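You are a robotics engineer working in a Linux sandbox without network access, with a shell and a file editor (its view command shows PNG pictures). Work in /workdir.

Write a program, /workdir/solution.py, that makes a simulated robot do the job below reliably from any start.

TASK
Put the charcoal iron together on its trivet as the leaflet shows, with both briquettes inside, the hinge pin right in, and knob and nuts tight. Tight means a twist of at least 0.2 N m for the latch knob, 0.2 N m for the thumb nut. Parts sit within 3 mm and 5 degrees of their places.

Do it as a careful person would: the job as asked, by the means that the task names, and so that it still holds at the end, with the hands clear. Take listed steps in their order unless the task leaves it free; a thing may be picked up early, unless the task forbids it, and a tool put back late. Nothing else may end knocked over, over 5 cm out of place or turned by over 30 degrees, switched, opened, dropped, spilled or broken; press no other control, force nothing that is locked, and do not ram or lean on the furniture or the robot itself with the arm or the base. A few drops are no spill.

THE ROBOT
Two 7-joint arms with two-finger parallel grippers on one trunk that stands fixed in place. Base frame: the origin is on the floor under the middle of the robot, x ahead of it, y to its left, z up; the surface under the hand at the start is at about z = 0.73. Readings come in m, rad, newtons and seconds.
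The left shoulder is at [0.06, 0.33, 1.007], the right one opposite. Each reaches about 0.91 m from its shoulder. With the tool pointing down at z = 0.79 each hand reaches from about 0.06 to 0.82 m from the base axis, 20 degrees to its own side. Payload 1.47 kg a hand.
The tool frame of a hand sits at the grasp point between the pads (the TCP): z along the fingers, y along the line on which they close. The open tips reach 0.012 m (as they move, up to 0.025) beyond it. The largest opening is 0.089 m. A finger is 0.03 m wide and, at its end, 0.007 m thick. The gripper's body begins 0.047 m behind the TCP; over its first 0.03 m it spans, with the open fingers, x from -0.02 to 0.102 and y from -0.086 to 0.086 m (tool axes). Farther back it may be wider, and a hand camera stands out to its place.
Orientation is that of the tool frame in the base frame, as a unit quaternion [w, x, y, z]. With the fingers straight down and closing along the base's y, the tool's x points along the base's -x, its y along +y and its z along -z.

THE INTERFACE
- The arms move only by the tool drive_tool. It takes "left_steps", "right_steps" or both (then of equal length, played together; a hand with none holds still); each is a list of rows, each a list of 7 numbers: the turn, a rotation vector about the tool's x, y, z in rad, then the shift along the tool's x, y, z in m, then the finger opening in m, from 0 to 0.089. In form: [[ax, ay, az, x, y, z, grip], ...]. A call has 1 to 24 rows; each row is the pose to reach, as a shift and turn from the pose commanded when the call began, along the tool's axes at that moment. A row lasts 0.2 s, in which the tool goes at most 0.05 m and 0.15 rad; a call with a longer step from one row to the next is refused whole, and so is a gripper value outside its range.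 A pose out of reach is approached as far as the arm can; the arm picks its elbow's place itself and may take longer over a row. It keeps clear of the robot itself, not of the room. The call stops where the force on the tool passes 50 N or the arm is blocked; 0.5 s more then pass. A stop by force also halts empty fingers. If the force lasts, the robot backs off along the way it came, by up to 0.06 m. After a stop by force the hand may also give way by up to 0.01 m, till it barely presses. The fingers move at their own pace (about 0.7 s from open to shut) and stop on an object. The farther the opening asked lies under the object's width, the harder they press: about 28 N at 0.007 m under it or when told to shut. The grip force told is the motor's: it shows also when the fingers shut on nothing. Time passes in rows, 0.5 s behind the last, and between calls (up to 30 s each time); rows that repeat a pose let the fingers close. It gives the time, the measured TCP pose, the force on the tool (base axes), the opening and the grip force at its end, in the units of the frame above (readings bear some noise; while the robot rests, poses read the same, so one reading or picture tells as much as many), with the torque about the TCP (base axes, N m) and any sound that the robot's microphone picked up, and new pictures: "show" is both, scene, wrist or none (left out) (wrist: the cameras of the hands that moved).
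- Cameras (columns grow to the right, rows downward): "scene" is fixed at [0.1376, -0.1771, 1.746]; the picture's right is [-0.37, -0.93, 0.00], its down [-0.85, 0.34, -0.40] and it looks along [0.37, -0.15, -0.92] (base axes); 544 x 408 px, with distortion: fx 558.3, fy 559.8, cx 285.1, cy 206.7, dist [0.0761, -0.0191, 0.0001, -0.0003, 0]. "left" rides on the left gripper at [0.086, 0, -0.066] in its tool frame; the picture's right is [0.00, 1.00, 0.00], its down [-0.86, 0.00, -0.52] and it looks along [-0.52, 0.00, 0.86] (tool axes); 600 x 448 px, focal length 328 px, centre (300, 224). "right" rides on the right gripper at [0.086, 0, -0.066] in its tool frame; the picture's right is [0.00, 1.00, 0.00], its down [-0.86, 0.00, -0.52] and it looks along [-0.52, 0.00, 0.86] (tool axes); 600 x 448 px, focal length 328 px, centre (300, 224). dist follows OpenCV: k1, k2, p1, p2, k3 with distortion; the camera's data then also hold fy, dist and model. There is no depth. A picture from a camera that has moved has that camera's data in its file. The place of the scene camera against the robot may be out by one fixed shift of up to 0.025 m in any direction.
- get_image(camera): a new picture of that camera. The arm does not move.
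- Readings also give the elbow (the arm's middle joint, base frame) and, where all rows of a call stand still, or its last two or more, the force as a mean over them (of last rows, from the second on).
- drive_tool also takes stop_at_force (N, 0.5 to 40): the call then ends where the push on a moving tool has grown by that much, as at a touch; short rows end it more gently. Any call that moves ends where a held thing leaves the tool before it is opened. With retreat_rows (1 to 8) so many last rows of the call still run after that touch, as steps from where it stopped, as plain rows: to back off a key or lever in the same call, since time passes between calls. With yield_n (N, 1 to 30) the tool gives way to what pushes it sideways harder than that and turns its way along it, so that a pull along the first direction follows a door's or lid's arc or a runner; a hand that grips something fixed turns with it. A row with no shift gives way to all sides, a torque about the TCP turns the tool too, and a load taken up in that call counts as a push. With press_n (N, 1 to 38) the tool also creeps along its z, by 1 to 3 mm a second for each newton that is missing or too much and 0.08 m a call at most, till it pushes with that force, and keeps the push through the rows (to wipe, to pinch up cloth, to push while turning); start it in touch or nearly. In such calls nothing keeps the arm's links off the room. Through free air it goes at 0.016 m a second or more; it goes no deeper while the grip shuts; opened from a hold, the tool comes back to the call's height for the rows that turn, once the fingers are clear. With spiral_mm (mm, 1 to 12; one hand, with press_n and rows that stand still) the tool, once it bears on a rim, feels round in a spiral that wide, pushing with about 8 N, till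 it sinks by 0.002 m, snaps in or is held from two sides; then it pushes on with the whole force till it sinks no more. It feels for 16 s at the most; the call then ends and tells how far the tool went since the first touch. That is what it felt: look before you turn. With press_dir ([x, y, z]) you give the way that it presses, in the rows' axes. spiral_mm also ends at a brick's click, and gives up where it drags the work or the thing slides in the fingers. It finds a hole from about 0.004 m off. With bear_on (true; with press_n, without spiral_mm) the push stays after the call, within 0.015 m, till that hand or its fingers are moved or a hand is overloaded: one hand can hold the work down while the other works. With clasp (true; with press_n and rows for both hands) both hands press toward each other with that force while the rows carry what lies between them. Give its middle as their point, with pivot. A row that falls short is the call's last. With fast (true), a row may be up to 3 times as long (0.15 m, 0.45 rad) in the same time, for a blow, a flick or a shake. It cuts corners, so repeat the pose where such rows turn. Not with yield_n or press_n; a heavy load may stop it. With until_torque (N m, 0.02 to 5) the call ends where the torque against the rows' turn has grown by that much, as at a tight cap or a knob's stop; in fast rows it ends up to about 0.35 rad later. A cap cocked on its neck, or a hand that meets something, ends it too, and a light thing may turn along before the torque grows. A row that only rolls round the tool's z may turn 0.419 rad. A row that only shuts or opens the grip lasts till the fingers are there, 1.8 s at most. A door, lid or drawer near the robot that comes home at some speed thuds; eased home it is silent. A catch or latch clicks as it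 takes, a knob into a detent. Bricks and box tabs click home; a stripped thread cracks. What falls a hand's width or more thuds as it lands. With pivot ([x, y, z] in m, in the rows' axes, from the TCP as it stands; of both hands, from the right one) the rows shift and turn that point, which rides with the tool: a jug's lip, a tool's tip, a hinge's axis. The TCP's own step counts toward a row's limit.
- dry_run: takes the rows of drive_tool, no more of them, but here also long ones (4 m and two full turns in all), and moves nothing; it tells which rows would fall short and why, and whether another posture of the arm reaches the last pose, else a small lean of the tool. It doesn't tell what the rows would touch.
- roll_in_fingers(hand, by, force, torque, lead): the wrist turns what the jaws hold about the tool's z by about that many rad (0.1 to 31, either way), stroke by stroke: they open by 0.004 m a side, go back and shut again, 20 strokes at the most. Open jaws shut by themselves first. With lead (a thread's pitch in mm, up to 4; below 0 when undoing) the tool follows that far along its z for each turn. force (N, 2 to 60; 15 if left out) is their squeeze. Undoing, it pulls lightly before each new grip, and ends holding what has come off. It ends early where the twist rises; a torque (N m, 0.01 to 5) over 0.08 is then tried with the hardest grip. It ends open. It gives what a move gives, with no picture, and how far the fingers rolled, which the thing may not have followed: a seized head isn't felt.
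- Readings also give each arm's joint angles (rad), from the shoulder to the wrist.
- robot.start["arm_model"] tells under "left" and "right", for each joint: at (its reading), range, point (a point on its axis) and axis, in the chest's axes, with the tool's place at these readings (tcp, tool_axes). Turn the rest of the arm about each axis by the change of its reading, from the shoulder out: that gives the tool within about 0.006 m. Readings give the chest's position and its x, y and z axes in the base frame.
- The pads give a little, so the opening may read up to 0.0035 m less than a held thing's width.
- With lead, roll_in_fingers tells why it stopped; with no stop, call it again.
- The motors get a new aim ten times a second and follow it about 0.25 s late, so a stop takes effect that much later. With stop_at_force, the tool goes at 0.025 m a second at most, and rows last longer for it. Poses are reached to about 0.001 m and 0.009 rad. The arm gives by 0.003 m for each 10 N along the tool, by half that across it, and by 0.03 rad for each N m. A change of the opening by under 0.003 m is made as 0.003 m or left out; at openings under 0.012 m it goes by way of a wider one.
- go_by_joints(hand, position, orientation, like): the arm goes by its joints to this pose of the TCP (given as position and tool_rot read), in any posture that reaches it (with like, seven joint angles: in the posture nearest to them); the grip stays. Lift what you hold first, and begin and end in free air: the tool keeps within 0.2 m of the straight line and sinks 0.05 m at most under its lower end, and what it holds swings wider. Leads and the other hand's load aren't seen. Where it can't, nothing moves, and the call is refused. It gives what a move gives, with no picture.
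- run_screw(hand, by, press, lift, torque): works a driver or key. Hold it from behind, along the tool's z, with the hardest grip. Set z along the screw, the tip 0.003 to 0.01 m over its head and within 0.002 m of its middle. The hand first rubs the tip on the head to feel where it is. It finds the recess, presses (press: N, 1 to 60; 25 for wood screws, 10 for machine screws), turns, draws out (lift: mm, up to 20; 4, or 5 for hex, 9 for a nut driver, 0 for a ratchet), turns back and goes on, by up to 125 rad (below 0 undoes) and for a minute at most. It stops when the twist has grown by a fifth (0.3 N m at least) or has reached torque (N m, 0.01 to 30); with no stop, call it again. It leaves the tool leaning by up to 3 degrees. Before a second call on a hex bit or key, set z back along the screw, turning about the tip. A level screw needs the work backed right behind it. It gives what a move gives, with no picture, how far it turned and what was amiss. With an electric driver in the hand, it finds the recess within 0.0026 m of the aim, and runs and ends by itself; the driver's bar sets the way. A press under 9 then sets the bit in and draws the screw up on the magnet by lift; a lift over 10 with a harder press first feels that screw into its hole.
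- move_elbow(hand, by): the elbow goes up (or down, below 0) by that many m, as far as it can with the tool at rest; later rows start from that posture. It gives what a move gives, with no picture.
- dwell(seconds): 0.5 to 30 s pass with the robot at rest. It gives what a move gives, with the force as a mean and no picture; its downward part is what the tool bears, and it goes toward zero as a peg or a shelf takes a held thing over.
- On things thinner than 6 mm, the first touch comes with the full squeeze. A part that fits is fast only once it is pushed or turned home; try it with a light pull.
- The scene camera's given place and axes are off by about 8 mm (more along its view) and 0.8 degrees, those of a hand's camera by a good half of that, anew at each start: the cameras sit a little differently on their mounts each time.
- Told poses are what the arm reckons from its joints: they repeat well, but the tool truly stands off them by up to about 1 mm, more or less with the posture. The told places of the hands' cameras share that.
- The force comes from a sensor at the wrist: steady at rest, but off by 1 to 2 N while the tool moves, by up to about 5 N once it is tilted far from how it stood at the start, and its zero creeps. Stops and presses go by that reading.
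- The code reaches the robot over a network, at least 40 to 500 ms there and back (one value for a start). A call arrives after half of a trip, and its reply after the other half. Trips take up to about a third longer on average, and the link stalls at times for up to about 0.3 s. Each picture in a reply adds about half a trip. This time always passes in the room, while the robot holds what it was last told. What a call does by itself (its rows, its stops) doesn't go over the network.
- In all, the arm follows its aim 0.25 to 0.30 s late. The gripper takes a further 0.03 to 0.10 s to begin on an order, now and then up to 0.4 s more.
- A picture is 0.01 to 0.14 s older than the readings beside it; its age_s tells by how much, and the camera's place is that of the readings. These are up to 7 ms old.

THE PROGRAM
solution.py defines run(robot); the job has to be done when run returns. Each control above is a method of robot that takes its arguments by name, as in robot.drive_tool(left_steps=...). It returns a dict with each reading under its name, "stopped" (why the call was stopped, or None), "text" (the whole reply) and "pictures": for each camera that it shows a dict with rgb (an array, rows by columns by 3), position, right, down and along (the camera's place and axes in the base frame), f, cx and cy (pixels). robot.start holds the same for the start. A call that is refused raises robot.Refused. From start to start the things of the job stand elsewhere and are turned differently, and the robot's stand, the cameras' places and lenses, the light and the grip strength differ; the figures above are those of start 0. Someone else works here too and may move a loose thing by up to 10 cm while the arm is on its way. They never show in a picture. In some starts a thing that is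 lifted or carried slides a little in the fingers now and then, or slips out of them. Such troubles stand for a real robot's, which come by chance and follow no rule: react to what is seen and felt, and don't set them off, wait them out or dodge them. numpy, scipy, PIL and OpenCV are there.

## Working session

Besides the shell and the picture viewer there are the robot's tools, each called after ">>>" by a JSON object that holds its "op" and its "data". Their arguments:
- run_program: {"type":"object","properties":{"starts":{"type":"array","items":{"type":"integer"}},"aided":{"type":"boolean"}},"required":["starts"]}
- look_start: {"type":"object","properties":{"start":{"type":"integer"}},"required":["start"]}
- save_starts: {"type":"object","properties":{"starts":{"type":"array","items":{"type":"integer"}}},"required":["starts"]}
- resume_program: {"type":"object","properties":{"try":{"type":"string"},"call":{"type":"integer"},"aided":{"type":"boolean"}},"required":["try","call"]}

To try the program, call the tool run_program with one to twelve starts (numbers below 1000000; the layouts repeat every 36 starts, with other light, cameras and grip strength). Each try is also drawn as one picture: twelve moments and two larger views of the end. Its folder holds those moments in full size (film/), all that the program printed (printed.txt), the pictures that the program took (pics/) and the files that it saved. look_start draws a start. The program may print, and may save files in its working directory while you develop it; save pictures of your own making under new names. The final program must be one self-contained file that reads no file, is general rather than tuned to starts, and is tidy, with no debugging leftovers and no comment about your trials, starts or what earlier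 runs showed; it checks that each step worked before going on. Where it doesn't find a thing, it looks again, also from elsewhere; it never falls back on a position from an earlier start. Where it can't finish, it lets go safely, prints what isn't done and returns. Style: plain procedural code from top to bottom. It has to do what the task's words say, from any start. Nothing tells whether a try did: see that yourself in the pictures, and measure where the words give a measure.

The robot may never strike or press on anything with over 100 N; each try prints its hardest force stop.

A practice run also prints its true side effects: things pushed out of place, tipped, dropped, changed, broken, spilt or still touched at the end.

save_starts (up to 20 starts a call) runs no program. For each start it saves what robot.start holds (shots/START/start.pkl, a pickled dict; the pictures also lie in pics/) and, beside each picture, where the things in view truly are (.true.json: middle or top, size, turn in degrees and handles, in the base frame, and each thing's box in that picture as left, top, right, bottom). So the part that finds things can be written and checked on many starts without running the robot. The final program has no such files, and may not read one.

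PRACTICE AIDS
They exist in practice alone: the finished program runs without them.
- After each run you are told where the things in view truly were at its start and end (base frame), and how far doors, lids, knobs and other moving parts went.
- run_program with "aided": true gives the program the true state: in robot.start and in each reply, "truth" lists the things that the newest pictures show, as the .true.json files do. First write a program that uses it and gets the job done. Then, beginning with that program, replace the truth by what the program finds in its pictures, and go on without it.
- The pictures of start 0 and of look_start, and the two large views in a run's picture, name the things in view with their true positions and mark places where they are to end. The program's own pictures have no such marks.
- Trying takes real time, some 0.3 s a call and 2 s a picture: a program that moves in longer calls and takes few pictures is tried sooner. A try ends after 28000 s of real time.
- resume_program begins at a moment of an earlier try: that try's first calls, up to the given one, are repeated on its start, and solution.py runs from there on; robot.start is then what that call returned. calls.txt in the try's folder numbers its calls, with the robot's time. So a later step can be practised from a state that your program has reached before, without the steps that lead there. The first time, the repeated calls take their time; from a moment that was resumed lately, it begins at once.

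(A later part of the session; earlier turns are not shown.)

```bash
cd /workdir; cat src/6_finding.py
```

```text
# ------------------------------------------------------------------ finding the parts

# For each kind: how many there are, the turn after which it looks the same, and the tilts in which it may also lie.
PROPPED = [(x, y, 0) for x in (-24, -12, 0, 12, 24) for y in (-18, -9, 0, 9, 18) if 0 < abs(x) / 12 + abs(y) / 9 < 3]
ON_ITS_SIDE, ON_ITS_HEAD = (0, 90, 0), (0, 180, 0)
KINDS = {
    'body': (1, 360, []),
    'board': (1, 360, []),
    'lid': (1, 360, PROPPED + [(side * tilt, 0, 0) for tilt in (45, 100, 116) for side in (1, -1)]),
    'grate': (1, 360, PROPPED + [(side * tilt, 0, 0) for tilt in (45, 120, 136) for side in (1, -1)] + [(0, 150, 0), (0, -150, 0)]),
    'handle': (1, 180, [(0, 9, 0), (0, 20, 0), (20, 0, 0), (90, 0, 0)]),
    'briquette': (2, 60, [(0, 20, 0), (0, 70, 0), ON_ITS_SIDE]),
    'pillar': (2, 1, [(0, 72, 0), ON_ITS_SIDE]),
    'knob': (1, 60, [(0, 25, 0), (0, 62, 0), ON_ITS_SIDE, (0, 118, 0)]),
    'pin': (1, 360, [(0, -14, 0), (0, 14, 0), (0, -90, 0)]),
    'nut': (2, 1, [(0, 25, 0), (0, 50, 0), ON_ITS_SIDE, (0, 155, 0), ON_ITS_HEAD]),
}
PERCHES = {'body': (12, 69), 'grate': (11,), 'lid': (LID_TOP,), 'handle': (26,)}
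WORKSPACE = (180, -760), (880, 200)
TRIVET_TOP, BOARD_TOP = 17.0, 8.0
SURE, LIKELY, POSSIBLE = 0.58, 0.43, 0.35


def thing_named(name):
    return next(thing for thing in STATE['things'] if thing['name'] == name)


@functools.cache
def radius_of(name):
    return length(SHAPES[name]['points'] - middle_of(name, np.eye(4))).max()


def floors_for(name):
    return [STATE['table'] + rise for rise in ([TRIVET_TOP] if name == 'body' else [0] if radius_of(name) > 75 else [0, BOARD_TOP])]


def resting(name, tilt, floor):
    """The pose of a part that lies so tilted on a floor, with its middle over the origin."""
    points = apply(turned(*tilt), SHAPES[name]['points'])
    return moved(*-points.mean(axis=0)[:2], floor - min(points[:, 2].min(), 0)) @ turned(*tilt)


def shows(view, name, pose):
    return in_frame(view, pixels_of(view, middle_of(name, in_camera(view, pose))), -30)


def settled(name, pose, views):
    """A tilted part's pose, shifted along the line of sight till it touches the table or the board, if it nearly does."""
    points = apply(pose, SHAPES[name]['points'])
    gaps = points[:, 2] - STATE['table']
    for board in (thing['pose'] for thing in known() if thing['name'] == 'board'):
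        gaps = gaps - BOARD_TOP * (abs(apply(inverse(board), points)[:, :2]) < (63, 73)).all(axis=1)
    if abs(gaps.min()) > 5.5:
        return pose
    sight = np.mean([eye_of(view) for view in views], axis=0) - points.mean(axis=0)
    return fit(name, moved(*-gaps.min() * sight / sight[2]) @ pose, views, (0.7, 0.7, 0.05, 1, 1, 1), sweeps=(0.7,))


def refined(name, pose, views, doubt=1.5):
    """Fit a part freely and as resting on a floor; the resting fit holds unless the free one is clearly better."""
    views = [view for view in views if shows(view, name, pose)]
    if not views:
        return pose, 0.0
    sway = min(120 / radius_of(name), 6) if tilt_of(pose) < 1 else 5
    pose = fit(name, pose, views, (doubt, doubt, 2, sway, sway, 1.5 * doubt + sway))
    score = support(name, pose, views)
    middle = middle_of(name, pose)
    level = min((moved(*middle[:2]) @ turned(z=heading(pose[:3, 0])) @ resting(name, (0, 0, 0), floor) for floor in floors_for(name)),
                key=lambda level: abs(middle_of(name, level)[2] - middle[2]))
    if tilt_of(pose) < min(360 / radius_of(name), 18) and abs(middle_of(name, level)[2] - middle[2]) < 4:
        rested = fit(name, level, views, (0.7, 0.7, 0.2, 0.01, 0.01, 0.5 * sway), sweeps=(0.7,))
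    else:
        rested = settled(name, pose, views) if tilt_of(pose) > 18 else pose
    if support(name, rested, views) > 0.85 * score:
        pose = rested
    if KINDS[name][1] == 1 and 10 < tilt_of(pose) < 170:
        pose = pose @ turned(z=heading(-pose[2, :2]))
    sunken = name != 'body' and apply(pose, SHAPES[name]['points'])[:, 2].min() < STATE['table'] - 3
    return pose, score * (0.5 if sunken or not colour_suits(name, pose, views) else 1.0)


def candidates(name, views, volumes, tilt, floors, taken=(), sectors=0):
    """Fits of a part so tilted at the likeliest places, or else the likeliest one for each of some sectors of its turn."""
    count, period, _ = KINDS[name]
    volume = volumes[int(radius_of(name) > 50)]
    turns = np.arange(0, 360 if tilt[1] % 180 or tilt[0] else period, np.degrees(2 * volume['cell'] / radius_of(name)))
    poses = [pose for sector in np.array_split(turns, np.clip(len(turns) // 4, 1, sectors or 1))
             for pose in likely_poses(volume, name, [(resting(name, tilt, floor), sector) for floor in floors],
                                      1 if sectors else count + (2 if any(tilt) else 4), taken)]
    fits = [refined(name, pose, views, doubt) for pose in poses for doubt in ((1.5, 4) if volume['past'] else (1.5,))]
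    return [dict(name=name, pose=pose, score=score) for pose, score in fits]


def points_of(thing):
    return apply(thing['pose'], SHAPES[thing['name']]['points'])


def overlap(one, other):
    """Whether much of one thing would lie inside the other."""
    points = apply(inverse(other['pose']), points_of(one))
    return (distance_to(SHAPES[other['name']], (2 * points + points.mean(axis=0)) / 3) < 0).mean() > 0.2


def known():
    return [thing for thing in STATE['things'] if not thing.get('lost') and thing is not STATE['held']]


def lacking(name):
    return KINDS[name][0] - sum(thing['name'] == name and not thing.get('lost') for thing in STATE['things'])


def block_views(views, kinds=('body', 'lid')):
    """Let the things of these kinds, at least the large ones, hide from the views what lies behind them."""
    blockers = [(SHAPES[thing['name']], thing['pose']) for thing in known() if thing['name'] in kinds]
    return [dict(view, blockers=view['blockers'] + blockers) for view in views]


def count_as_lost(thing, reason):
    """Give the part up for now, and trust finds at its place less from now on."""
    thing['lost'] = True
    STATE['doubted'].append((thing['name'], middle_of(thing['name'], thing['pose'])))
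    raise Setback(reason)


def outline_of(points):
    return cv2.convexHull(np.float32(points[:, :2]))


def astray(point):
    """How far a point lies outside the area over which the parts were spread; below 0 inside it."""
    return -cv2.pointPolygonTest(STATE['area'], tuple(point[:2]), True)


def credit(thing):
    """A find's score, less for each time that its place has proved wrong and for lying far outside."""
    middle = middle_of(thing['name'], thing['pose'])
    doubts = sum(name == thing['name'] and length(spot - middle) < 15 for name, spot in STATE['doubted'])
    return thing['score'] * 0.8 ** (doubts + (astray(middle) > 50))


def has_room(thing):
    return not any(overlap(thing, other) for other in known())


def adopt(found, least):
    """Add the best of the things found to those known, as far as they are lacking and there is room for them."""
    for thing in sorted(found, key=credit, reverse=True):
        if lacking(thing['name']) and credit(thing) > least * STATE['clarity'] and has_room(thing):
            lost = [other for other in STATE['things'] if other.get('lost') and other['name'] == thing['name']]
            if lost:
                lost[0].update(thing, lost=False, upset=True)
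            else:
                STATE['things'].append(thing)


def finds(views, volumes, names, any_way, floors=None):
    """Candidates for the lacking things of these kinds, standing upright or lying in any way, on the table or on other floors."""
    taken = [] if floors else [points_of(thing)[:, :2] for thing in known() if thing['name'] not in ('board', 'trivet')]
    return [thing for name in names if lacking(name) for tilt in [(0, 0, 0)] + KINDS[name][2] * any_way
            for thing in candidates(name, block_views(views), volumes, tilt, floors or floors_for(name), taken)]


def check_loose(views):
    for thing in known():
        showing = [view for view in views if shows(view, thing['name'], thing['pose'])]
        if thing['name'] in GRIPS and not thing.get('placed') and len(showing) > 2:
            pose, score = refined(thing['name'], thing['pose'], block_views(showing))
            thing.update(dict(lost=True) if score < 0.55 * thing['score'] else dict(pose=pose))


def find_anywhere(views):
    """Search the table and then the tops of things till the lacking parts are found for sure; returns all finds."""
    found, searches = [], [(WORKSPACE, (), False, None), (WORKSPACE, STATE['first views'], True, None), (WORKSPACE, (), True, None)]
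    covered = ('body', 'grate') if any(thing['name'] == 'lid' and thing.get('placed') for thing in known()) else ()
    for thing in known():
        if thing['name'] in PERCHES and thing['name'] not in covered:
            spots = points_of(thing)[:, :2]
            floors = [thing['pose'][2, 3] + rise for rise in PERCHES[thing['name']]]
            searches.append(((spots.min(axis=0) - 50, spots.max(axis=0) + 50), (), True, floors))
    for corners, earlier, any_way, floors in searches:
        if any(map(lacking, GRIPS)):
            found += finds(views, edge_volumes(views, *corners, earlier), GRIPS, any_way, floors)
            adopt(found, SURE)
    found += [thing for name in filter(lacking, GRIPS) for thing in second_looks(name, found, block_views(views))]
    adopt(found, SURE)
    return found


def second_looks(name, found, views):
    """Thorough fits of a part where it was last missed and at the spots of its best finds."""
    suspects = [dict(name=name, pose=moved(*spot - middle_of(name, np.eye(4)))) for kind, spot in STATE['doubted'] if kind == name][-3:]
    limit, spots, fits = len(suspects) + 3, [], []
    suspects += [thing for thing in sorted(found, key=credit, reverse=True) if thing['name'] == name and has_room(thing)]
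    for thing in suspects:
        spot, showing = middle_of(name, thing['pose']), [view for view in views if shows(view, name, thing['pose'])]
        if len(spots) < limit and showing and all(length(spot - other) > 20 for other in spots):
            spots.append(spot)
            fits += ways_of_lying(thing, sorted(showing, key=lambda view: length(eye_of(view) - spot))[:8])[:1]
    return fits


def end_for_end(name, pose):
    return pose @ moved(z=2 * GRIPS[name]['at'][2]) @ turned(x=180)


def ways_of_lying(thing, views):
    """Fits of a part on its spot, tilted and turned in every way and also end for end; the best comes first."""
    def ranked(found):
        found = [other for other in found if length(middle_of(name, other['pose']) - spot) < 20
                 and not any(overlap(other, third) for third in known() if third is not thing and third['name'] != 'board')]
        return sorted(found, key=lambda other: -evidence(name, other['pose'], views))

    name, spot, lowest = thing['name'], middle_of(thing['name'], thing['pose']), points_of(thing)[:, 2].min()
    volumes = [dict(volume, eyes=np.array([eye_of(view) - spot for view in views]))
               for volume in edge_volumes(views, spot[:2] - radius_of(name) - 14, spot[:2] + radius_of(name) + 14)]
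    floors = floors_for(name) + ([lowest] if lowest > STATE['table'] + 14 else [])
    found = ranked([other for tilt in [(0, 0, 0)] + KINDS[name][2]
                    for other in candidates(name, views, volumes, tilt, floors, sectors=8 if radius_of(name) < 50 else 3)])
    flipped = [refined(name, end_for_end(name, other['pose']), views) for other in found[:3] if name in ('nut', 'knob')]
    return ranked(found[:1] + [dict(name=name, pose=pose, score=score) for pose, score in flipped])


def table_side(volume, beyond):
    """The y of the table's right edge: the first long line along x past the things on it."""
    lines = -volume_level(volume, STATE['table'])[0][100:-100, 100:-100].mean(axis=1)
    ys = volume['low'][1] + volume['cell'] * np.arange(len(lines))
    peaks = (lines > np.roll(lines, 1)) & (lines >= np.roll(lines, -1)) & (lines > 0.6 * lines[ys < beyond].max()) & (ys < beyond)
    return ys[peaks].max()


def find_body(views):
    STATE['table colour'] = np.median(np.vstack([view['rgb'][:280:4, ::4].reshape(-1, 3) for view in views]), axis=0)
    floors = STATE['table'] + TRIVET_TOP + np.arange(-16, 17, 8)
    adopt(candidates('body', views, edge_volumes(views, *WORKSPACE), (0, 0, 0), floors), LIKELY)


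def take_stock(views):
    """Learn the table and what lies on it round the iron's body."""
    body = thing_named('body')
    STATE.update(table=body['pose'][2, 3] - TRIVET_TOP, clarity=min(body['score'], 1.0))
    STATE['things'].append(dict(name='trivet', pose=body['pose']))
    volumes = edge_volumes(views, *WORKSPACE)
    for names, least in ((list(KINDS)[:5], SURE), (['lid', 'pin'], LIKELY), (GRIPS, SURE)):
        adopt(finds(views, volumes, names, False), least)
    STATE['area'] = outline_of(np.vstack([points_of(thing) for thing in known()]))
    adopt(finds(views, volumes, GRIPS, True), SURE)
    STATE['side'] = table_side(volumes[0], min(points_of(thing)[:, 1].mean() for thing in known()) - 8)
```

```bash
cd /workdir; cat src/7_paths.py
```

```text
# ------------------------------------------------------------------ getting about

OVERHANG, WRIST_ROOM, HOUSING_ROOM, ELBOW_ROOM, MAP_CELL = 7.0, 66.0, 38.0, 155.0, 5
HOME, USUAL_POSTURE = (420, -130, 1060), [0.5, 0.0, 0.0, 1.5, 0.0, 1.5, 0.0]


@functools.cache
def hand_hull(shut, wide):
    """The room that the hand takes while its fingers close from one opening to another."""
    tip, inner, outer = finger_reach(shut), shut / 2, wide / 2
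    links = [block((-19, 19), (inner, outer + out), [tip - back]) for back, out in ((85, 42), (58, 34), (32, 16))]
    knuckle = [block((-7, 7), (inner, y), [z]) for y, z in ((50, -95), (51 + 0.45 * wide, -35 - 0.25 * wide), (outer + 26, tip - 50))]
    finger = [block((-16, 16), (inner, outer + 7), (tip - 37, tip)), block((-8, 8), (inner, outer + 14), (tip - 45, tip - 10)),
              np.vstack(links), np.vstack(knuckle)]
    stalk = np.vstack([block((25, 50), (-9, 9), [-150]), block((74, 98), (-9, 9), [-76])])
    return shape_of([apply(turned(z=side), piece) for side in (0, 180) for piece in finger]
                    + [block((-20, 20), (-55, 55), (-77, -47)), block((-38, 38), (-55, 55), (-150, -77)),
                       lathe([(48, -290), (48, -150)], 8), block((72, 109), (-13, 13), (-92, -50)), stalk], 7)


def elbow_of(tool, up):
    """Where the elbow stands if it is lifted toward this direction, and the way in which it then stands out."""
    reach = reach_of(tool)
    along = np.clip((UPPER_ARM ** 2 - FOREARM ** 2 + reach @ reach) / (2 * length(reach)), -UPPER_ARM, UPPER_ARM)
    lift = up - up @ unit(reach) * unit(reach)
    return STATE['shoulder'] + along * unit(reach) + np.sqrt(UPPER_ARM ** 2 - along ** 2) * unit(lift), lift


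def wall_gap(tool, hull):
    """How far the hand, the wrist and the motor housing beside it keep from the wall that stands next to the table."""
    wrist, along = apply(tool, WRIST), tool[:3, 2]
    bend = unit(np.cross(along, elbow_of(tool, UP)[0] - STATE['shoulder'] - reach_of(tool)))
    housing = wrist[1] + WRIST_OFFSET * np.cross(bend, along)[1] - 60 * abs(bend[1])
    return min(apply(tool, hull['points'])[:, 1].min() + OVERHANG, wrist[1] - WRIST_ROOM, housing - HOUSING_ROOM) - STATE['side']


def elbow_gap(tool):
    """How far the elbow keeps from the wall when it stands in the plane of the shoulder and the tool's axis."""
    elbow, lift = elbow_of(tool, -tool[:3, 2])
    return elbow[1] - ELBOW_ROOM - STATE['side'] if lift[2] > 0.25 else -np.inf


def crowding(pose, shape, ignored=()):
    """A cost for how near a shape comes to the things known; endless where it would touch one."""
    points, cost = apply(pose, shape['points']), 0.0
    for thing in known():
        beyond = length(points - middle_of(thing['name'], thing['pose'])) - radius_of(thing['name'])
        if beyond.min() < 50 and all(thing is not other for other in ignored):
            near = apply(inverse(thing['pose']), points[beyond < max(beyond.min(), 0) + 8])
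            gaps = np.array([distance_to(SHAPES[thing['name']], near).min(), distance_to(shape, apply(inverse(pose), points_of(thing))).min()])
            if gaps.min() < 1:
                return np.inf
            cost += (np.maximum(7 - gaps, 0) ** 2).sum() / 20
    return cost


def strain(tool, hull):
    """A cost for an awkward tool pose, endless where it can't be taken; the camera should stay over ground that is known."""
    reach, roll, tilt, elbow = length(reach_of(tool)), abs(wrist_roll(tool)), 180 - tilt_of(tool), elbow_gap(tool)
    if not LEAST_REACH < reach < MOST_REACH or roll > 158 or tilt > 63 or elbow < 0:
        return np.inf
    if wall_gap(tool, hull) < 0 or apply(tool, hull['points'])[:, 2].min() < STATE['table'] + 1:
        return np.inf
    nearly = np.maximum([(reach - MOST_REACH + 21) / 8, (LEAST_REACH + 40 - reach) / 20, (40 - elbow) / 20], 0)
    return nearly.sum() + 0.015 * max(astray(apply(tool, (102, 0, -66))), 0) + (roll / 130) ** 4 + 0.02 * tilt


def cheapest(options, further):
    """Of (cost, option) pairs, the option that is cheapest once its further cost is added; None if none will do."""
    least, best = np.inf, None
    for cost, option in sorted(options, key=lambda pair: pair[0]):
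        if cost >= least:
            break
        cost += further(option)
        if cost < least:
            least, best = cost, option
    return best


def within_bounds(tool, margin=0.0):
    """The pose, shifted as far as the arm's reach and the wall demand."""
    inward = unit((STATE['shoulder'] - tool[:3, 3]) * (1, 1, 0))
    for _ in range(200):
        reach = length(reach_of(tool))
        if LEAST_REACH <= reach <= MOST_REACH:
            break
        tool = moved(*inward * np.sign(reach - LEAST_REACH)) @ tool
    return moved(y=max(margin - wall_gap(tool, hand_hull(0, round(max(opening(), STATE['width'])))), 0)) @ tool


def ground():
    """A map of the height to keep: clear of the things known, and of any loose part wherever it may stand."""
    low, high = np.array(WORKSPACE)
    floor = STATE['table'] + (ROD_TOP if loose('lid') or lacking('lid') else 80)
    heights = np.full((high - low)[::-1] // MAP_CELL, floor, np.float32)
    pieces = [apply(thing['pose'], corners) for thing in STATE['things'] if thing is not STATE['held'] for corners in SHAPES[thing['name']]['corners']]
    for corners in sorted(pieces, key=lambda corners: corners[:, 2].max()):
        cv2.fillConvexPoly(heights, cv2.convexHull(np.int32((corners[:, :2] - low) / MAP_CELL)), float(max(corners[:, 2].max(), floor)))
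    return cv2.dilate(heights, cv2.getStructuringElement(cv2.MORPH_ELLIPSE, (11, 11))) + 15


def least_height(tool, heights):
    """The lowest z at which the hand and what it holds pass over the map."""
    points = hand_hull(0, round(max(opening(), STATE['width'])))['points']
    if STATE['held']:
        points = np.vstack([points, apply(STATE['hold'], SHAPES[STATE['held']['name']]['points'])])
    points = apply(tool, points)
    columns, rows = np.clip((points[:, :2] - WORKSPACE[0]) // MAP_CELL, 0, np.array(heights.shape[::-1]) - 1).astype(int).T
    return tool[2, 3] + (heights[rows, columns] - points[:, 2]).max()


def aloft(tool):
    return moved(z=max(least_height(tool, ground()) - tool[2, 3], 0)) @ tool


def sweep(start, goal):
    """Poses on a straight line along which the tool's axis takes the shortest way and the wrist rolls the way that its range allows."""
    leans = [unit(np.cross(tool[:3, 2], UP)) * (180 - tilt_of(tool)) for tool in (start, goal)]
    first, last = (yaw_of(turned(*-lean) @ tool) for lean, tool in zip(leans, (start, goal)))
    swing = wrap(heading(apply(goal, WRIST) - STATE['shoulder']) - heading(apply(start, WRIST) - STATE['shoulder']))
    swing += wrist_roll(goal) - wrist_roll(start)
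    swing += wrap(last - first - swing)
    way, change = goal[:3, 3] - start[:3, 3], leans[1] - leans[0]
    shares = np.linspace(0, 1, int(max(length(way) / 22, np.hypot(swing, length(change)) / 7)) + 2)
    return [within_bounds(pose_of(start[:3, 3] + share * way, leans[0] + share * change) @ pointing_down((0, 0, 0), first + share * swing), 6)
            for share in shares]


def elbow_swing():
    """How far the elbow stands out to the right of the upright plane through shoulder and wrist."""
    outward = unit(np.cross(apply(tool_pose(), WRIST) - STATE['shoulder'], UP))
    return (1000 * np.array(STATE['reply']['right_elbow']) - STATE['shoulder']) @ outward


def mind_elbow():
    """Lift the elbow if it has swung out near the wall; returns how many rows it is safe to go."""
    def room():
        return 1000 * STATE['reply']['right_elbow'][1] - STATE['side'] - ELBOW_ROOM

    if elbow_swing() > (40 if room() < 40 else 100):
        call('move_elbow', hand='right', by=0.2)
        track(STATE['aim'], False)
    return int(np.clip(room() / 16, 2, 20 if tilt_of(tool_pose()) > 145 else 5))


def wrist_flipped():
    """Whether the wrist has turned over, as it may after the tool has lain in line with the forearm."""
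    return abs(STATE['reply']['right_joint angles'][4]) > 1.75 and tilt_of(tool_pose()) > 145


def restore_posture():
    """Take the arm with its empty hand back to its usual posture, high up and far from the wall."""
    shift((HOME[2] - STATE['aim'][2, 3]) * UP)
    shift(HOME - STATE['aim'][:3, 3])
    call('go_by_joints', hand='right', position=[value / 1000 for value in HOME], orientation=[0.0, 1.0, 0.0, 0.0], like=USUAL_POSTURE)
    STATE['aim'] = tool_pose()


def way_over(goal, width):
    """Rows that rise over what stands between and end above the pose; the fingers take the opening once they have risen."""
    before, STATE['width'] = STATE['width'], width
    poses, heights = sweep(STATE['aim'], goal), ground()
    least = [least_height(pose, heights) for pose in poses]
    zs = [max(pose[2, 3], *least[max(k - 1, 0):k + 2]) for k, pose in enumerate(poses)]
    way = [moved(z=min(max(zs[:k + 1]), max(zs[k:])) - pose[2, 3]) @ pose for k, pose in enumerate(poses)]
    STATE['width'] = before
    return ([(pose, before) for pose in line(STATE['aim'], way[0], 30)]
            + [(within_bounds(pose, 6), width) for start, end in zip(way, way[1:]) for pose in line(start, end, 30)])


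def travel(goal, width=None):
    """Go to the pose over the top of everything, then come down to it ready to stop at a touch."""
    width = STATE['width'] if width is None else width
    rows, restored = way_over(goal, width), False
    while rows:
        count = mind_elbow()
        part, rows = [(pose, rows[0][1]) for pose in line(STATE['aim'], rows[0][0], 45)] + rows[1:count], rows[count:]
        drive(*zip(*part))
        if wrist_flipped() and not STATE['held'] and not restored:
            restore_posture()
            rows, restored = way_over(goal, width), True
    goal = within_bounds(goal, 6)
    if STATE['aim'][2, 3] > goal[2, 3] + 1 and feel(goal, 7):
        STATE['bumps'].append(goal[:2, 3])
        shift(30 * UP)
        raise Setback('the hand met something on its way down')


def park_left_arm():
    change = inverse(tool_pose('left')) @ moved(350, 350, 1100) @ pose_of(turn=turn_of(tool_pose('left')))
    call('drive_tool', left_steps=[row_of(between(np.eye(4), change, k / 16), 89) for k in range(1, 17)])


def look_from(pose, width):
    """A picture from the pose, or from as near to it as the hand gets."""
    try:
        travel(pose, width)
    except Setback as setback:
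        print(f'looking round: {setback}')
    return take_view()


def scan(xs, ys):
    """Pictures from over a grid of places, at changing finger openings; straight down where that doesn't fold the arm."""
    views = []
    for row, y in enumerate(ys):
        for x in xs[::(-1) ** row]:
            pose = pointing_down((x, y, STATE['table'] + 240), 180, -min((x - 300) / 4, 31))
            views.append(look_from(pose, (89, 60, 30)[len(views) % 3]))
    return views


def survey():
    """Calibrate the camera and find the iron's body and the parts round it."""
    park_left_arm()
    views = scan((360, 460, 600), (-460, -290, -120, 50))
    find_mount(views)
    find_body(views)
    if lacking('body'):
        views += scan((390, 530), (-30, -200, -380))
        find_body(views)
    if lacking('body'):
        raise Setback("the iron's body isn't to be seen")
    near = [look_from(pointing_down(apply(thing_named('body')['pose'], (88, 0, 183)), yaw), 40) for yaw in (270, 180, 90)]
    calibrate_mount(views + near, known(), sweeps=())
    take_stock(views)
    STATE['first views'] = views
    if any(map(lacking, GRIPS)):
        search()


def search():
    """Look for the lacking parts round where they were last, then over the whole table from two other grids, content with ever less.

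    If they are nowhere else, the places that were doubted get another chance.
    """
    x, y, _ = middle_of('body', thing_named('body')['pose'])
    grids = [(x + np.array([-120, -10, 110]) + dx, y + np.array([-220, -70, 80, 230]) + dy, least)
             for dx, dy, least in ((0, 0, LIKELY), (-45, 70, POSSIBLE))]
    for thing in [thing for thing in STATE['things'] if thing.get('lost')][:1]:
        grids.insert(0, (thing['pose'][0, 3] + np.array([-100, 10]), thing['pose'][1, 3] + np.array([-80, 0, 80]), SURE))
    views, found = [], []
    for xs, ys, least in grids:
        views = views[-6:] + scan(fitted_into(xs, 350, x + 130), fitted_into(ys, STATE['side'] + 110, y + 300))
        check_loose(views)
        found += find_anywhere(views)
        adopt(found, least)
        if not any(map(lacking, GRIPS)):
            return
    STATE['doubted'] = []
    adopt(found, LIKELY)


def fitted_into(values, low, high):
    return np.linspace(min(max(values[0], low), high - 80), max(min(values[-1], high), low + 80), len(values))


def loose(name):
    return [thing for thing in known() if thing['name'] == name and not thing.get('placed')]
```

```bash
cd /workdir; cat src/2_shapes.py src/3_vision.py src/4_search.py
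```

```text
# ------------------------------------------------------------------ the parts and the hand

SOLE = [(0, 44.9), (30, 47.7), (60, 48.2), (92, 46.0), (120, 40.1), (146, 30.6), (170, 18.0), (195, 0)]
MOUTH = [(5, 40.3), (30.3, 42.7), (59.9, 43.2), (91.3, 41.0), (118.6, 35.3), (144, 26.0), (163.1, 16.0)]
BEAD = [(8, 37.6), (30.5, 39.7), (59.8, 40.2), (90.9, 38), (117.8, 32.4), (142.8, 23.2), (154.5, 17.2)]
GRATE = [(-74, 39.0), (-35, 41.6), (-10, 40.9), (15, 38.7), (42, 32.1), (60, 25.4), (74.4, 18.3)]
SLOTS = [(-63.7, 32.8), (-51.7, 33.8), (-39.7, 33.8), (-27.7, 33.8), (16.3, 30.8), (28.3, 27.8), (40.3, 24.8), (52.3, 20.8)]
RIM, STUD_X, STUD_TOP, HINGE_X, HINGE_Z = 72.0, 171.0, 88.5, -11.0, 75.3
ROD_XS, ROD_TOP, LID_TOP = (25.0, 125.0), 105.5, 11.0
HOLE_WEIGHT, PIN_HEAD_PIECES = 4, 3


def barrel(radius, ys, z):
    return apply(moved(HINGE_X, 0, z) @ turned(x=-90), lathe([(radius, y) for y in ys]))


def body_shape():
    """The body, with the edges of a solid block but hollow to hands and eyes."""
    fittings = [lathe([(2.85, RIM), (2.85, STUD_TOP)], 12, STUD_X), barrel(8.45, (13.4, 22), HINGE_Z), barrel(8.45, (-22, -13.4), HINGE_Z)]
    outer, inner = outline(SOLE, RIM), outline(MOUTH + [(MOUTH[-1][0], 0)], RIM)
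    tops = np.stack([outer, np.roll(outer, -1, axis=0), np.roll(inner, -1, axis=0), inner], axis=1)
    hollow = shape_of([[outline(SOLE, 0.5), outline(SOLE, 12)], *[[top * (1, 1, 12 / RIM), top] for top in tops], *fittings], 4)
    solid = shape_of([[outline(SOLE, 0.5), outer], outline(MOUTH, RIM), *fittings,
                      *[barrel(3.4, [y], HINGE_Z) for y in (-22, -13.4, 13.4, 22)]], 4)
    return dict(solid, corners=hollow['corners'], planes=hollow['planes'], starts=hollow['starts'])


def handle_section(x, scale):
    quarters = [(7.9 * a + 6.2 * np.cos(angle), 6.8 * b + 6.2 * np.sin(angle))
                for k, (a, b) in enumerate(((1, 1), (-1, 1), (-1, -1), (1, -1))) for angle in np.radians(90 * k + np.arange(0, 91, 30))]
    return [(x, scale * y, 13 + scale * z) for y, z in quarters]


FINGER = [block((-14.6, 14.6), (0, 2.15), (-37, 0)), block((-15.7, 15.7), (2.15, 7), (-37, -1)),
          block((-7.9, 7.9), (7, 13.8), (-45, -10.3))]
PAD = [block((-16, 16), (0.6, 7.4), (-37, 0.3)), block((-8, 8), (7, 14.3), (-45, -10))]
LINK = np.vstack([block((-19, 19), (3, 44), [-78]), block((-19, 19), (3, 21), [-38])])
SHAPES = {
    'body': body_shape(),
    'grate': shape_of([[outline(GRATE, 5.4), outline(GRATE, 10.6)], block((-19, 5.7), (-2.5, 2.5), (10.6, 46.7)),
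                       *[block((x - 2.6, x + 2.6), (-half, half), [z]) for x, half in SLOTS for z in (5.4, 10.6)]], 4),
    'briquette': shape_of([lathe([(18.2, 0), (19.7, 1.3), (19.7, 34.7), (18.2, 36)], 6), ring(4.9, 0, 12), ring(4.9, 36, 12)], 2.5),
    'lid': shape_of([[outline(SOLE, 6.4), outline(SOLE, 10)], [outline(MOUTH, z) * (1, 0.98, 1) for z in (0.4, 6.4)],
                     outline(BEAD, 10.3) + (0.4, 0, 0), outline(BEAD, 12) - (0.4, 0, 0),
                     *[ring(3.25, z, 12, STUD_X) for z in (6.2, 10.2)], barrel(8.4, (-12.6, 12.6), 9.1),
                     block((59.6, 92.2), (-5.7, 5.7), (10, 29)), *[lathe([(2.8, 10), (2.8, 105)], 12, x) for x in ROD_XS]], 4),
    'pin': shape_of([apply(turned(y=90), lathe([(7.9, -18), (9.1, -17), (9.1, -1), (7.9, 0)], 6)),
                     apply(turned(y=90), lathe([(3, 0), (3, 42.5), (1.4, 47)], 12))], 1.5),
    'knob': shape_of([lathe([(13.4, 5.6), (13.4, 15)], 6), lathe([(8.9, 0), (8.9, 4)]), ring(2.8, 0, 12),
                      lathe([(7.8, 16), (5.8, 20), (3.7, 22), (6.1, 25.4), (4.8, 29.3)])], 1.5),
    'pillar': shape_of([lathe([(9.5, 0), (9.5, 4.3), (6.6, 8.2), (8.2, 28), (6.6, 47.8), (9.5, 51.7), (9.5, 56)]),
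                        ring(3.25, 0, 12), ring(3.25, 56, 12)], 2),
    'handle': shape_of([[handle_section(x, scale) for x, scale in ((-66.8, 0.85), (-62.4, 1), (62.4, 1), (66.8, 0.85))],
                        *[ring(3.4, z, 12, x) for x in (-50, 50) for z in (0, 26)] * HOLE_WEIGHT], 2.5),
    'nut': shape_of([lathe([(12.75, 4), (12.75, 14)], 24), lathe([(8.5, 0), (8.5, 4)], 18), ring(3.2, 0, 12), ring(3.2, 14, 12)], 1.5),
    'board': shape_of([block((-65, 65), (-75, 75), (0, 8)), block((35.8, 45.8), (-71.4, -41), (8, 13)),
                       *[lathe([(2.3, 8), (2.3, 22)], 8, 34.5) + (0, y, 0) for y in (3.5, 55)],
                       *[ring(3.5, 8, 8, x) + (0, y, 0) for x, y in ((-57.4, 66.6), (56.6, -20.2))]], 3),
    'trivet': shape_of([[outline([(1.16 * x - 12, half + 9) for x, half in SOLE], z) for z in (-17, 4)]], 6),
    'rod ends': shape_of([lathe([(2.8, 80), (2.8, 105)], 12, x) for x in ROD_XS], 1.2),
    'finger': shape_of(FINGER, 2),
}
GIVEN_MOUNT = moved(86, 0, -66) @ turned(y=-31.12) @ turned(z=90)


def finger_reach(width):
    """How far the finger tips stand beyond the TCP at this opening."""
    return np.sqrt(55 ** 2 - (width / 2 - 9) ** 2) - 30


def finger_poses(width):
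    return [turned(z=side) @ moved(0, width / 2, finger_reach(width)) for side in (0, 180)]


def hand_shape(width, pieces=(*PAD, LINK)):
    """What of the hand may stand in its own camera's way."""
    return shape_of([apply(pose, rings) for pose in finger_poses(width) for rings in pieces], 8)


def middle_of(name, pose):
    return apply(pose, SHAPES[name]['points'].mean(axis=0))


# ------------------------------------------------------------------ fitting shapes to pictures

def view_of(picture, tool, width):
    """A picture with its edge strengths, in units of its grain."""
    rgb, lens = picture['rgb'], np.array([[picture['f'], 0, picture['cx'] - 0.5],
                                          [0, picture.get('fy', picture['f']), picture['cy'] - 0.5], [0, 0, 1]])
    if picture.get('dist') is not None:
        rgb = cv2.undistort(rgb, lens, np.array(picture['dist'], float))
    level = np.sqrt(rgb.astype(np.float32) + 10)
    channels = level @ np.float32([[0.33, 1.0, -0.5], [0.34, 0.0, 1.0], [0.33, -1.0, -0.5]])
    channels = np.dstack([cv2.GaussianBlur(channels[..., k], (0, 0), blur) for k, blur in enumerate((0.7, 1.1, 1.1))])
    across, down = (cv2.Scharr(channels, cv2.CV_32F, dx, 1 - dx) for dx in (1, 0))
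    grain = np.maximum(np.median(np.hypot(across, down).reshape(-1, 3), axis=0), 0.6)
    grain = np.maximum(grain, 0.8 * grain[0])
    across, down = across / grain, down / grain
    tensor = np.dstack([(across ** 2).sum(axis=2), (across * down).sum(axis=2), (down ** 2).sum(axis=2)])
    return dict(rgb=rgb, lens=lens, tensor=tensor, tool=tool, width=width, hand=hand_shape(width))


def pixels_of(view, points):
    """Where points in the camera's frame show."""
    scaled = points @ view['lens'].T
    return scaled[..., :2] / np.maximum(scaled[..., 2:], 1e-3)


def in_frame(view, pixels, border=4):
    return ((pixels > border) & (pixels < np.array(view['rgb'].shape[1::-1]) - border)).all(axis=-1)


def unobstructed(shape, view, points):
    """Which of a shape's points, given in the camera's frame, lie in the picture with neither the hand nor another thing before them."""
    keep = in_frame(view, pixels_of(view, points)) & ~hidden(view['hand'], apply(STATE['mount'], points), STATE['mount'][:3, 3])
    for other, pose in view.get('blockers', ()):
        if other is not shape:
            relative = inverse(pose) @ view['tool'] @ STATE['mount']
            keep &= ~hidden(other, apply(relative, points), relative[:3, 3])
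    return keep


def sighted(shape, view, pose):
    """The edge samples in sight of a shape posed in the camera's frame, with their pixels and normals."""
    found = visible_edges(shape, inverse(pose)[:3, 3])
    points = apply(pose, shape['points'][found])
    pixels = pixels_of(view, points)
    along = pixels_of(view, points + 0.1 * shape['tangents'][found] @ pose[:3, :3].T) - pixels
    keep = unobstructed(shape, view, points) & (points[:, 2] > 20) & (length(along) * points[:, 2] > 0.03 * view['lens'][0, 0])
    return found[keep], pixels[keep], unit(along[keep])[:, ::-1] * (1, -1)


def edge_profiles(view, pixels, normals, steps):
    """How much like an edge of the right direction the picture is, from 0 to 1, at steps along each normal."""
    spots = (pixels[:, None] + steps[:, None] * normals[:, None]).astype(np.float32)
    xx, xy, yy = cv2.remap(view['tensor'], spots, None, cv2.INTER_CUBIC).transpose(2, 0, 1)
    across = xx * normals[:, :1] ** 2 + 2 * xy * normals[:, :1] * normals[:, 1:] + yy * normals[:, 1:] ** 2
    strength = np.sqrt(np.maximum(across - 3 * (xx + yy - across), 0))
    return strength ** 2 / (strength ** 2 + 3 * strength + 6)


def align(pairs, placing, spread, sweeps=(1.0, 0.4), rounds=4):
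    """Fit (shape, view) pairs to their pictures.

    placing(values) gives each pair's pose in its camera; spread is how far each value may be off.
    """
    spread, random = np.array(spread, float), np.random.default_rng(0)
    values = np.zeros(len(spread))
    for stage, sweep in enumerate((*sweeps, *[0] * rounds)):
        poses = placing(values * spread)
        nudged = [placing((values + 1e-3 * step) * spread) for step in np.eye(len(spread))]
        sights, slopes = [], []
        for k, (shape, view) in enumerate(pairs):
            found, pixels, normals = sighted(shape, view, poses[k])
            sights.append((view, pixels, normals))
            slopes.append(np.stack([((pixels_of(view, apply(other[k], shape['points'][found])) - pixels) * normals).sum(axis=1)
                                    for other in nudged], axis=1) / 1e-3)
        slopes = np.vstack(slopes)
        if len(slopes) < 8:
            break
        wander = sweep * np.median(length(slopes))
        span = min(round(4 + 4 * wander), 60)
        steps = np.arange(-2 * span, 2 * span + 1) / 2
        profiles = np.vstack([edge_profiles(*sight, steps) for sight in sights if len(sight[1])]).astype(np.float32)
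        if sweep:
            values = values + best_shift(profiles, slopes, values, sweep, wander, random)
            continue
        offsets, weights = nearest_edges(profiles, steps, 1.5 if stage == len(sweeps) else 1.0)
        change = np.zeros(len(spread))
        for _ in range(4):
            trust = weights / (1 + ((offsets - slopes @ change) / 0.6) ** 2) / (1 + len(slopes) / 200)
            change = np.linalg.solve(slopes.T * trust @ slopes + 0.1 * np.eye(len(spread)), slopes.T @ (trust * offsets) - 0.1 * values)
        values = values + change
    return values * spread


def best_shift(profiles, slopes, values, sweep, wander, random):
    """The change of the values that lays the most samples on edges, by ever finer random search."""
    rows = random.permutation(len(slopes))[:300]
    profiles = 5 * profiles[rows] * (profiles[rows] >= cv2.dilate(profiles[rows], np.ones((1, 3))))
    profiles -= 0.7 * cv2.blur(profiles, (25, 1))
    best, middle = np.zeros((1, len(values))), profiles.shape[1] // 2
    for share in (1.0, 0.35, 0.12):
        smooth = cv2.GaussianBlur(profiles, (0, 0), max(0.5 * share * wander, 1.0), sigmaY=0.01)
        tries = np.vstack([best, best[random.integers(len(best), size=2500)] + share * sweep * random.normal(size=(2500, len(values)))])
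        cells = np.clip(np.rint(2 * tries @ slopes[rows].T).astype(int) + middle, 0, 2 * middle)
        scores = smooth[np.arange(len(rows)), cells].mean(axis=1) - 0.002 * ((values + tries) ** 2).sum(axis=1)
        best = tries[np.argsort(-scores)[:25]]
    return best[0]


def nearest_edges(profiles, steps, tolerance):
    before, here, after = profiles[:, :-2], profiles[:, 1:-1], profiles[:, 2:]
    peaks = np.where((here >= before) & (here > after), here, 0)
    pick = np.arange(len(profiles)), (peaks * np.exp(-0.25 * (steps[1:-1] / tolerance) ** 2)).argmax(axis=1)
    bend = np.minimum(before[pick] - 2 * here[pick] + after[pick], -1e-6)
    return steps[1:-1][pick[1]] + np.clip(0.25 * (before[pick] - after[pick]) / bend, -0.25, 0.25), peaks[pick]


def eye_of(view):
    return (view['tool'] @ STATE['mount'])[:3, 3]


def in_camera(view, pose):
    return inverse(view['tool'] @ STATE['mount']) @ pose


def fit(name, pose, views, spread, about=np.eye(4), **options):
    """Refine a part's pose in the room; spread is its doubt along and round the axes of the frame about."""
    pivot = moved(*middle_of(name, pose)) @ pose_of(turn=turn_of(about))
    cameras, rest = [in_camera(view, pivot) for view in views], inverse(pivot) @ pose
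    values = align([(SHAPES[name], view) for view in views],
                   lambda values: cameras @ pose_of(values[:3], values[3:]) @ rest, spread, **options)
    return pivot @ pose_of(values[:3], values[3:]) @ rest


def borne_out(name, pose, view):
    """A part's edge samples in sight, their normals, and how well the picture bears out each."""
    found, pixels, normals = sighted(SHAPES[name], view, in_camera(view, pose))
    if not len(found):
        return found, normals, np.zeros(0)
    steps = np.arange(-8, 9) / 2
    offsets, weights = nearest_edges(edge_profiles(view, pixels, normals, steps), steps, 1.0)
    return found, normals, weights * np.exp(-offsets ** 2)


def support(name, pose, views):
    """How well the pictures bear out a part's edges, in their worse half plus in their worst direction."""
    (total, count), worst = np.zeros((2, len(SHAPES[name]['points']))), 0.0
    for found, normals, borne in (borne_out(name, pose, view) for view in views):
        total[found] += borne
        count[found] += 1
        shares = np.linalg.solve(normals.T @ normals + 0.1 * np.eye(2), normals.T * borne @ normals)
        worst += len(found) * np.linalg.eigvals(shares).real.min()
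    if count.sum() < 20:
        return 0.0
    borne = np.sort(np.repeat(total / np.maximum(count, 1), count.astype(int)))
    return borne[:len(borne) // 2].mean() + worst / count.sum()


def evidence(name, pose, views):
    """How much of the pictures a part explains: the sum by which its edges are borne out better than by chance."""
    return sum((borne_out(name, pose, view)[2] - 0.25).sum() for view in views)


def colour_suits(name, pose, views):
    """Whether brass parts look yellow against the table and the others don't, and cast ones look dark."""
    pieces, seen = SHAPES[name]['corners'][:PIN_HEAD_PIECES if name == 'pin' else None], []
    for view in views:
        points = apply(in_camera(view, pose), np.vstack([(corners + corners.mean(axis=0)) / 2 for corners in pieces]))
        seen += [view['rgb'][row, column] for column, row in pixels_of(view, points[unobstructed(SHAPES[name], view, points)]).astype(int)]
    if not seen:
        return False
    _, green, blue = np.log((np.array(seen) + 5.0) / (STATE['table colour'] + 5)).T
    dark, yellow = np.median(green) < -0.2, np.median(green - blue)
    return yellow > 0.3 if name in ('knob', 'pin') else yellow < 0.55 and (dark or name not in ('pillar', 'briquette'))


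def fingers_in(views):
    return [(dict(view, hand=hand_shape(view['width'], [LINK]), blockers=()), pose) for view in views for pose in finger_poses(view['width'])]


def calibrate_mount(views, things=(), sweeps=(1, 0.4, 0.15)):
    """Find where the camera truly sits on the hand, from the fingers at several openings and things seen from several sides."""
    fingers = fingers_in(views)
    pairs = [(SHAPES['finger'], view) for view, _ in fingers] + [(SHAPES[thing['name']], view) for thing in things for view in views]
    hands, first = inverse([view['tool'] for view in views]), STATE['mount']

    def placing(values):
        changes = [pose_of(six[:3], six[3:]) for six in values.reshape(-1, 6)]
        seen = [hands @ thing['pose'] @ change for thing, change in zip(things, changes[1:])]
        return inverse(first @ changes[0]) @ np.concatenate([[pose for _, pose in fingers], *seen])

    values = align(pairs, placing, [3, 3, 4, 0.3, 0.3, 0.3] + [2, 2, 2, 0.01, 0.01, 0.5] * len(things), sweeps, rounds=8)
    STATE['mount'] = first @ pose_of(values[:3], values[3:6])
    for thing, six in zip(things, values.reshape(-1, 6)[1:]):
        thing['pose'] = thing['pose'] @ pose_of(six[:3], six[3:])


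def find_mount(views):
    """Calibrate from many first guesses and keep the result that the fingers' edges bear out best."""
    results = []
    for along, aside in itertools.product((-14, -7, 0, 7, 14), ((0, 0), (7, 0), (-7, 0), (0, 7), (0, -7))):
        STATE['mount'] = GIVEN_MOUNT @ moved(*aside, along)
        calibrate_mount(views)
        results.append((sum(support('finger', view['tool'] @ pose, [view]) for view, pose in fingers_in(views)), STATE['mount']))
    STATE['mount'] = max(results, key=lambda result: result[0])[1]


# ------------------------------------------------------------------ searching the table

ALL_ROUND = np.vstack([ring(130, 300, 6), [0, 0, 300]])


def level_edges(view):
    """Each pixel's edge as if it lay level: its strength times its doubled direction in the room; and where the hand isn't."""
    xx, xy, yy = view['tensor'].transpose(2, 0, 1)
    major = (xx + yy + np.hypot(xx - yy, 2 * xy)) / 2
    strength = np.sqrt(np.maximum(major - 3 * (xx + yy - major), 0))
    angle = np.arctan2(2 * xy, xx - yy) / 2
    rows, columns = np.indices(angle.shape)
    lines = np.dstack([np.cos(angle), np.sin(angle), -columns * np.cos(angle) - rows * np.sin(angle)])
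    normals = lines @ view['lens'] @ (view['tool'] @ STATE['mount'])[:2, :3].T
    doubled = 2 * np.arctan2(normals[..., 1], normals[..., 0])
    strength = strength ** 2 / (strength ** 2 + 3 * strength + 6)
    clear = np.ones(angle.shape, np.float32)
    for corners in view['hand']['corners']:
        pixels = pixels_of(view, apply(inverse(STATE['mount']), corners))
        cv2.fillConvexPoly(clear, cv2.convexHull(np.clip(pixels, -5000, 5000).astype(np.int32)), 0)
    clear = cv2.erode(clear, np.ones((9, 9), np.uint8))
    return np.dstack([strength * np.cos(doubled) * clear, strength * np.sin(doubled) * clear, clear]).astype(np.float32)


def edge_volumes(views, low, high, earlier=()):
    """A fine and a coarse grid over the table whose levels hold the edges on which the views agree, less those of earlier views."""
    cameras = [view['lens'] @ inverse(view['tool'] @ STATE['mount'])[:3] for view in views]
    edges, pasts = [level_edges(view) for view in views], edge_volumes(earlier, low, high) if earlier else (None, None)
    blur = 0.5 * max(np.mean([view['lens'][0, 0] / (eye_of(view)[2] - STATE['table']) for view in views]) - 0.2, 1)
    return [dict(cameras=cameras, edges=[cv2.GaussianBlur(image, (0, 0), blur * cell) for image in edges], past=past, levels={},
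                 low=np.array(low, float), cell=cell, size=tuple(int(n) for n in (np.array(high) - low) / cell))
            for cell, past in zip((1.5, 3.0), pasts)]


def volume_level(volume, z):
    if z not in volume['levels']:
        plane = np.array([[volume['cell'], 0, volume['low'][0]], [0, volume['cell'], volume['low'][1]], [0, 0, z], [0, 0, 1]])
        total = sum(cv2.warpPerspective(edges, camera @ plane, volume['size'], flags=cv2.INTER_LINEAR | cv2.WARP_INVERSE_MAP)
                    for camera, edges in zip(volume['cameras'], volume['edges']))
        level = np.array([np.pad(total[..., k] / (total[..., 2] + 0.5), 100) for k in (0, 1)])
        if volume['past']:
            level *= 1 - np.clip((level * volume_level(volume['past'], z)).sum(axis=0) / ((level ** 2).sum(axis=0) + 1e-3), 0, 1)
        volume['levels'][z] = level
    return volume['levels'][z]


def template_of(shape, pose, eyes):
    """The edges that show to eyes so placed against the part, with their doubled directions if level, weighted by how often they show."""
    weights = np.zeros(len(shape['points']))
    for eye in apply(inverse(pose) @ moved(*pose[:3, 3]), eyes):
        weights[visible_edges(shape, eye)] += 1
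    tangents, sight = shape['tangents'] @ pose[:3, :3].T, eyes.mean(axis=0)
    tangents -= tangents[:, 2:] * sight / sight[2]
    keep = np.random.default_rng(0).permutation(np.flatnonzero((weights > len(eyes) / 5) & (length(tangents) > 0.66)))[:110]
    return apply(pose, shape['points'][keep]), 2 * heading(tangents[keep].T) + 180, weights[keep] / weights[keep].sum()


def likely_poses(volume, name, rests, count, taken):
    """The poses outside the taken outlines where the volume looks most like the part; a rest is a pose and the turns to try."""
    width, height = volume['size']
    best, which, tried = np.zeros((height, width), np.float32), np.zeros((height, width), int), []
    for rest, turns in rests:
        points, doubled, weights = template_of(SHAPES[name], rest, apply(turned(z=-turns.mean()), volume.get('eyes', ALL_ROUND)))
        for turn in turns:
            score = np.zeros_like(best)
            cells = np.rint(apply(turned(z=turn), points)[:, :2] / volume['cell']).astype(int) + 100
            for (i, j), z, angle, weight in zip(cells, 4 * np.rint(points[:, 2] / 4), np.radians(doubled + 2 * turn), weights):
                for part, share in zip(volume_level(volume, z), (np.cos(angle), np.sin(angle))):
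                    cv2.scaleAdd(part[j:j + height, i:i + width], weight * share, score, score)
            which[score > best] = len(tried)
            best = np.maximum(best, score)
            tried.append(turned(z=turn) @ rest)
    for spots in taken:
        cv2.fillConvexPoly(best, cv2.convexHull(np.int32((spots - volume['low']) / volume['cell'])), 0)
    found = []
    for _ in range(count):
        j, i = np.unravel_index(best.argmax(), best.shape)
        found.append(moved(*(volume['low'] + volume['cell'] * np.array([i, j]))) @ tried[which[j, i]])
        cv2.circle(best, (int(i), int(j)), int(12 / volume['cell']), 0, -1)
    return found
```

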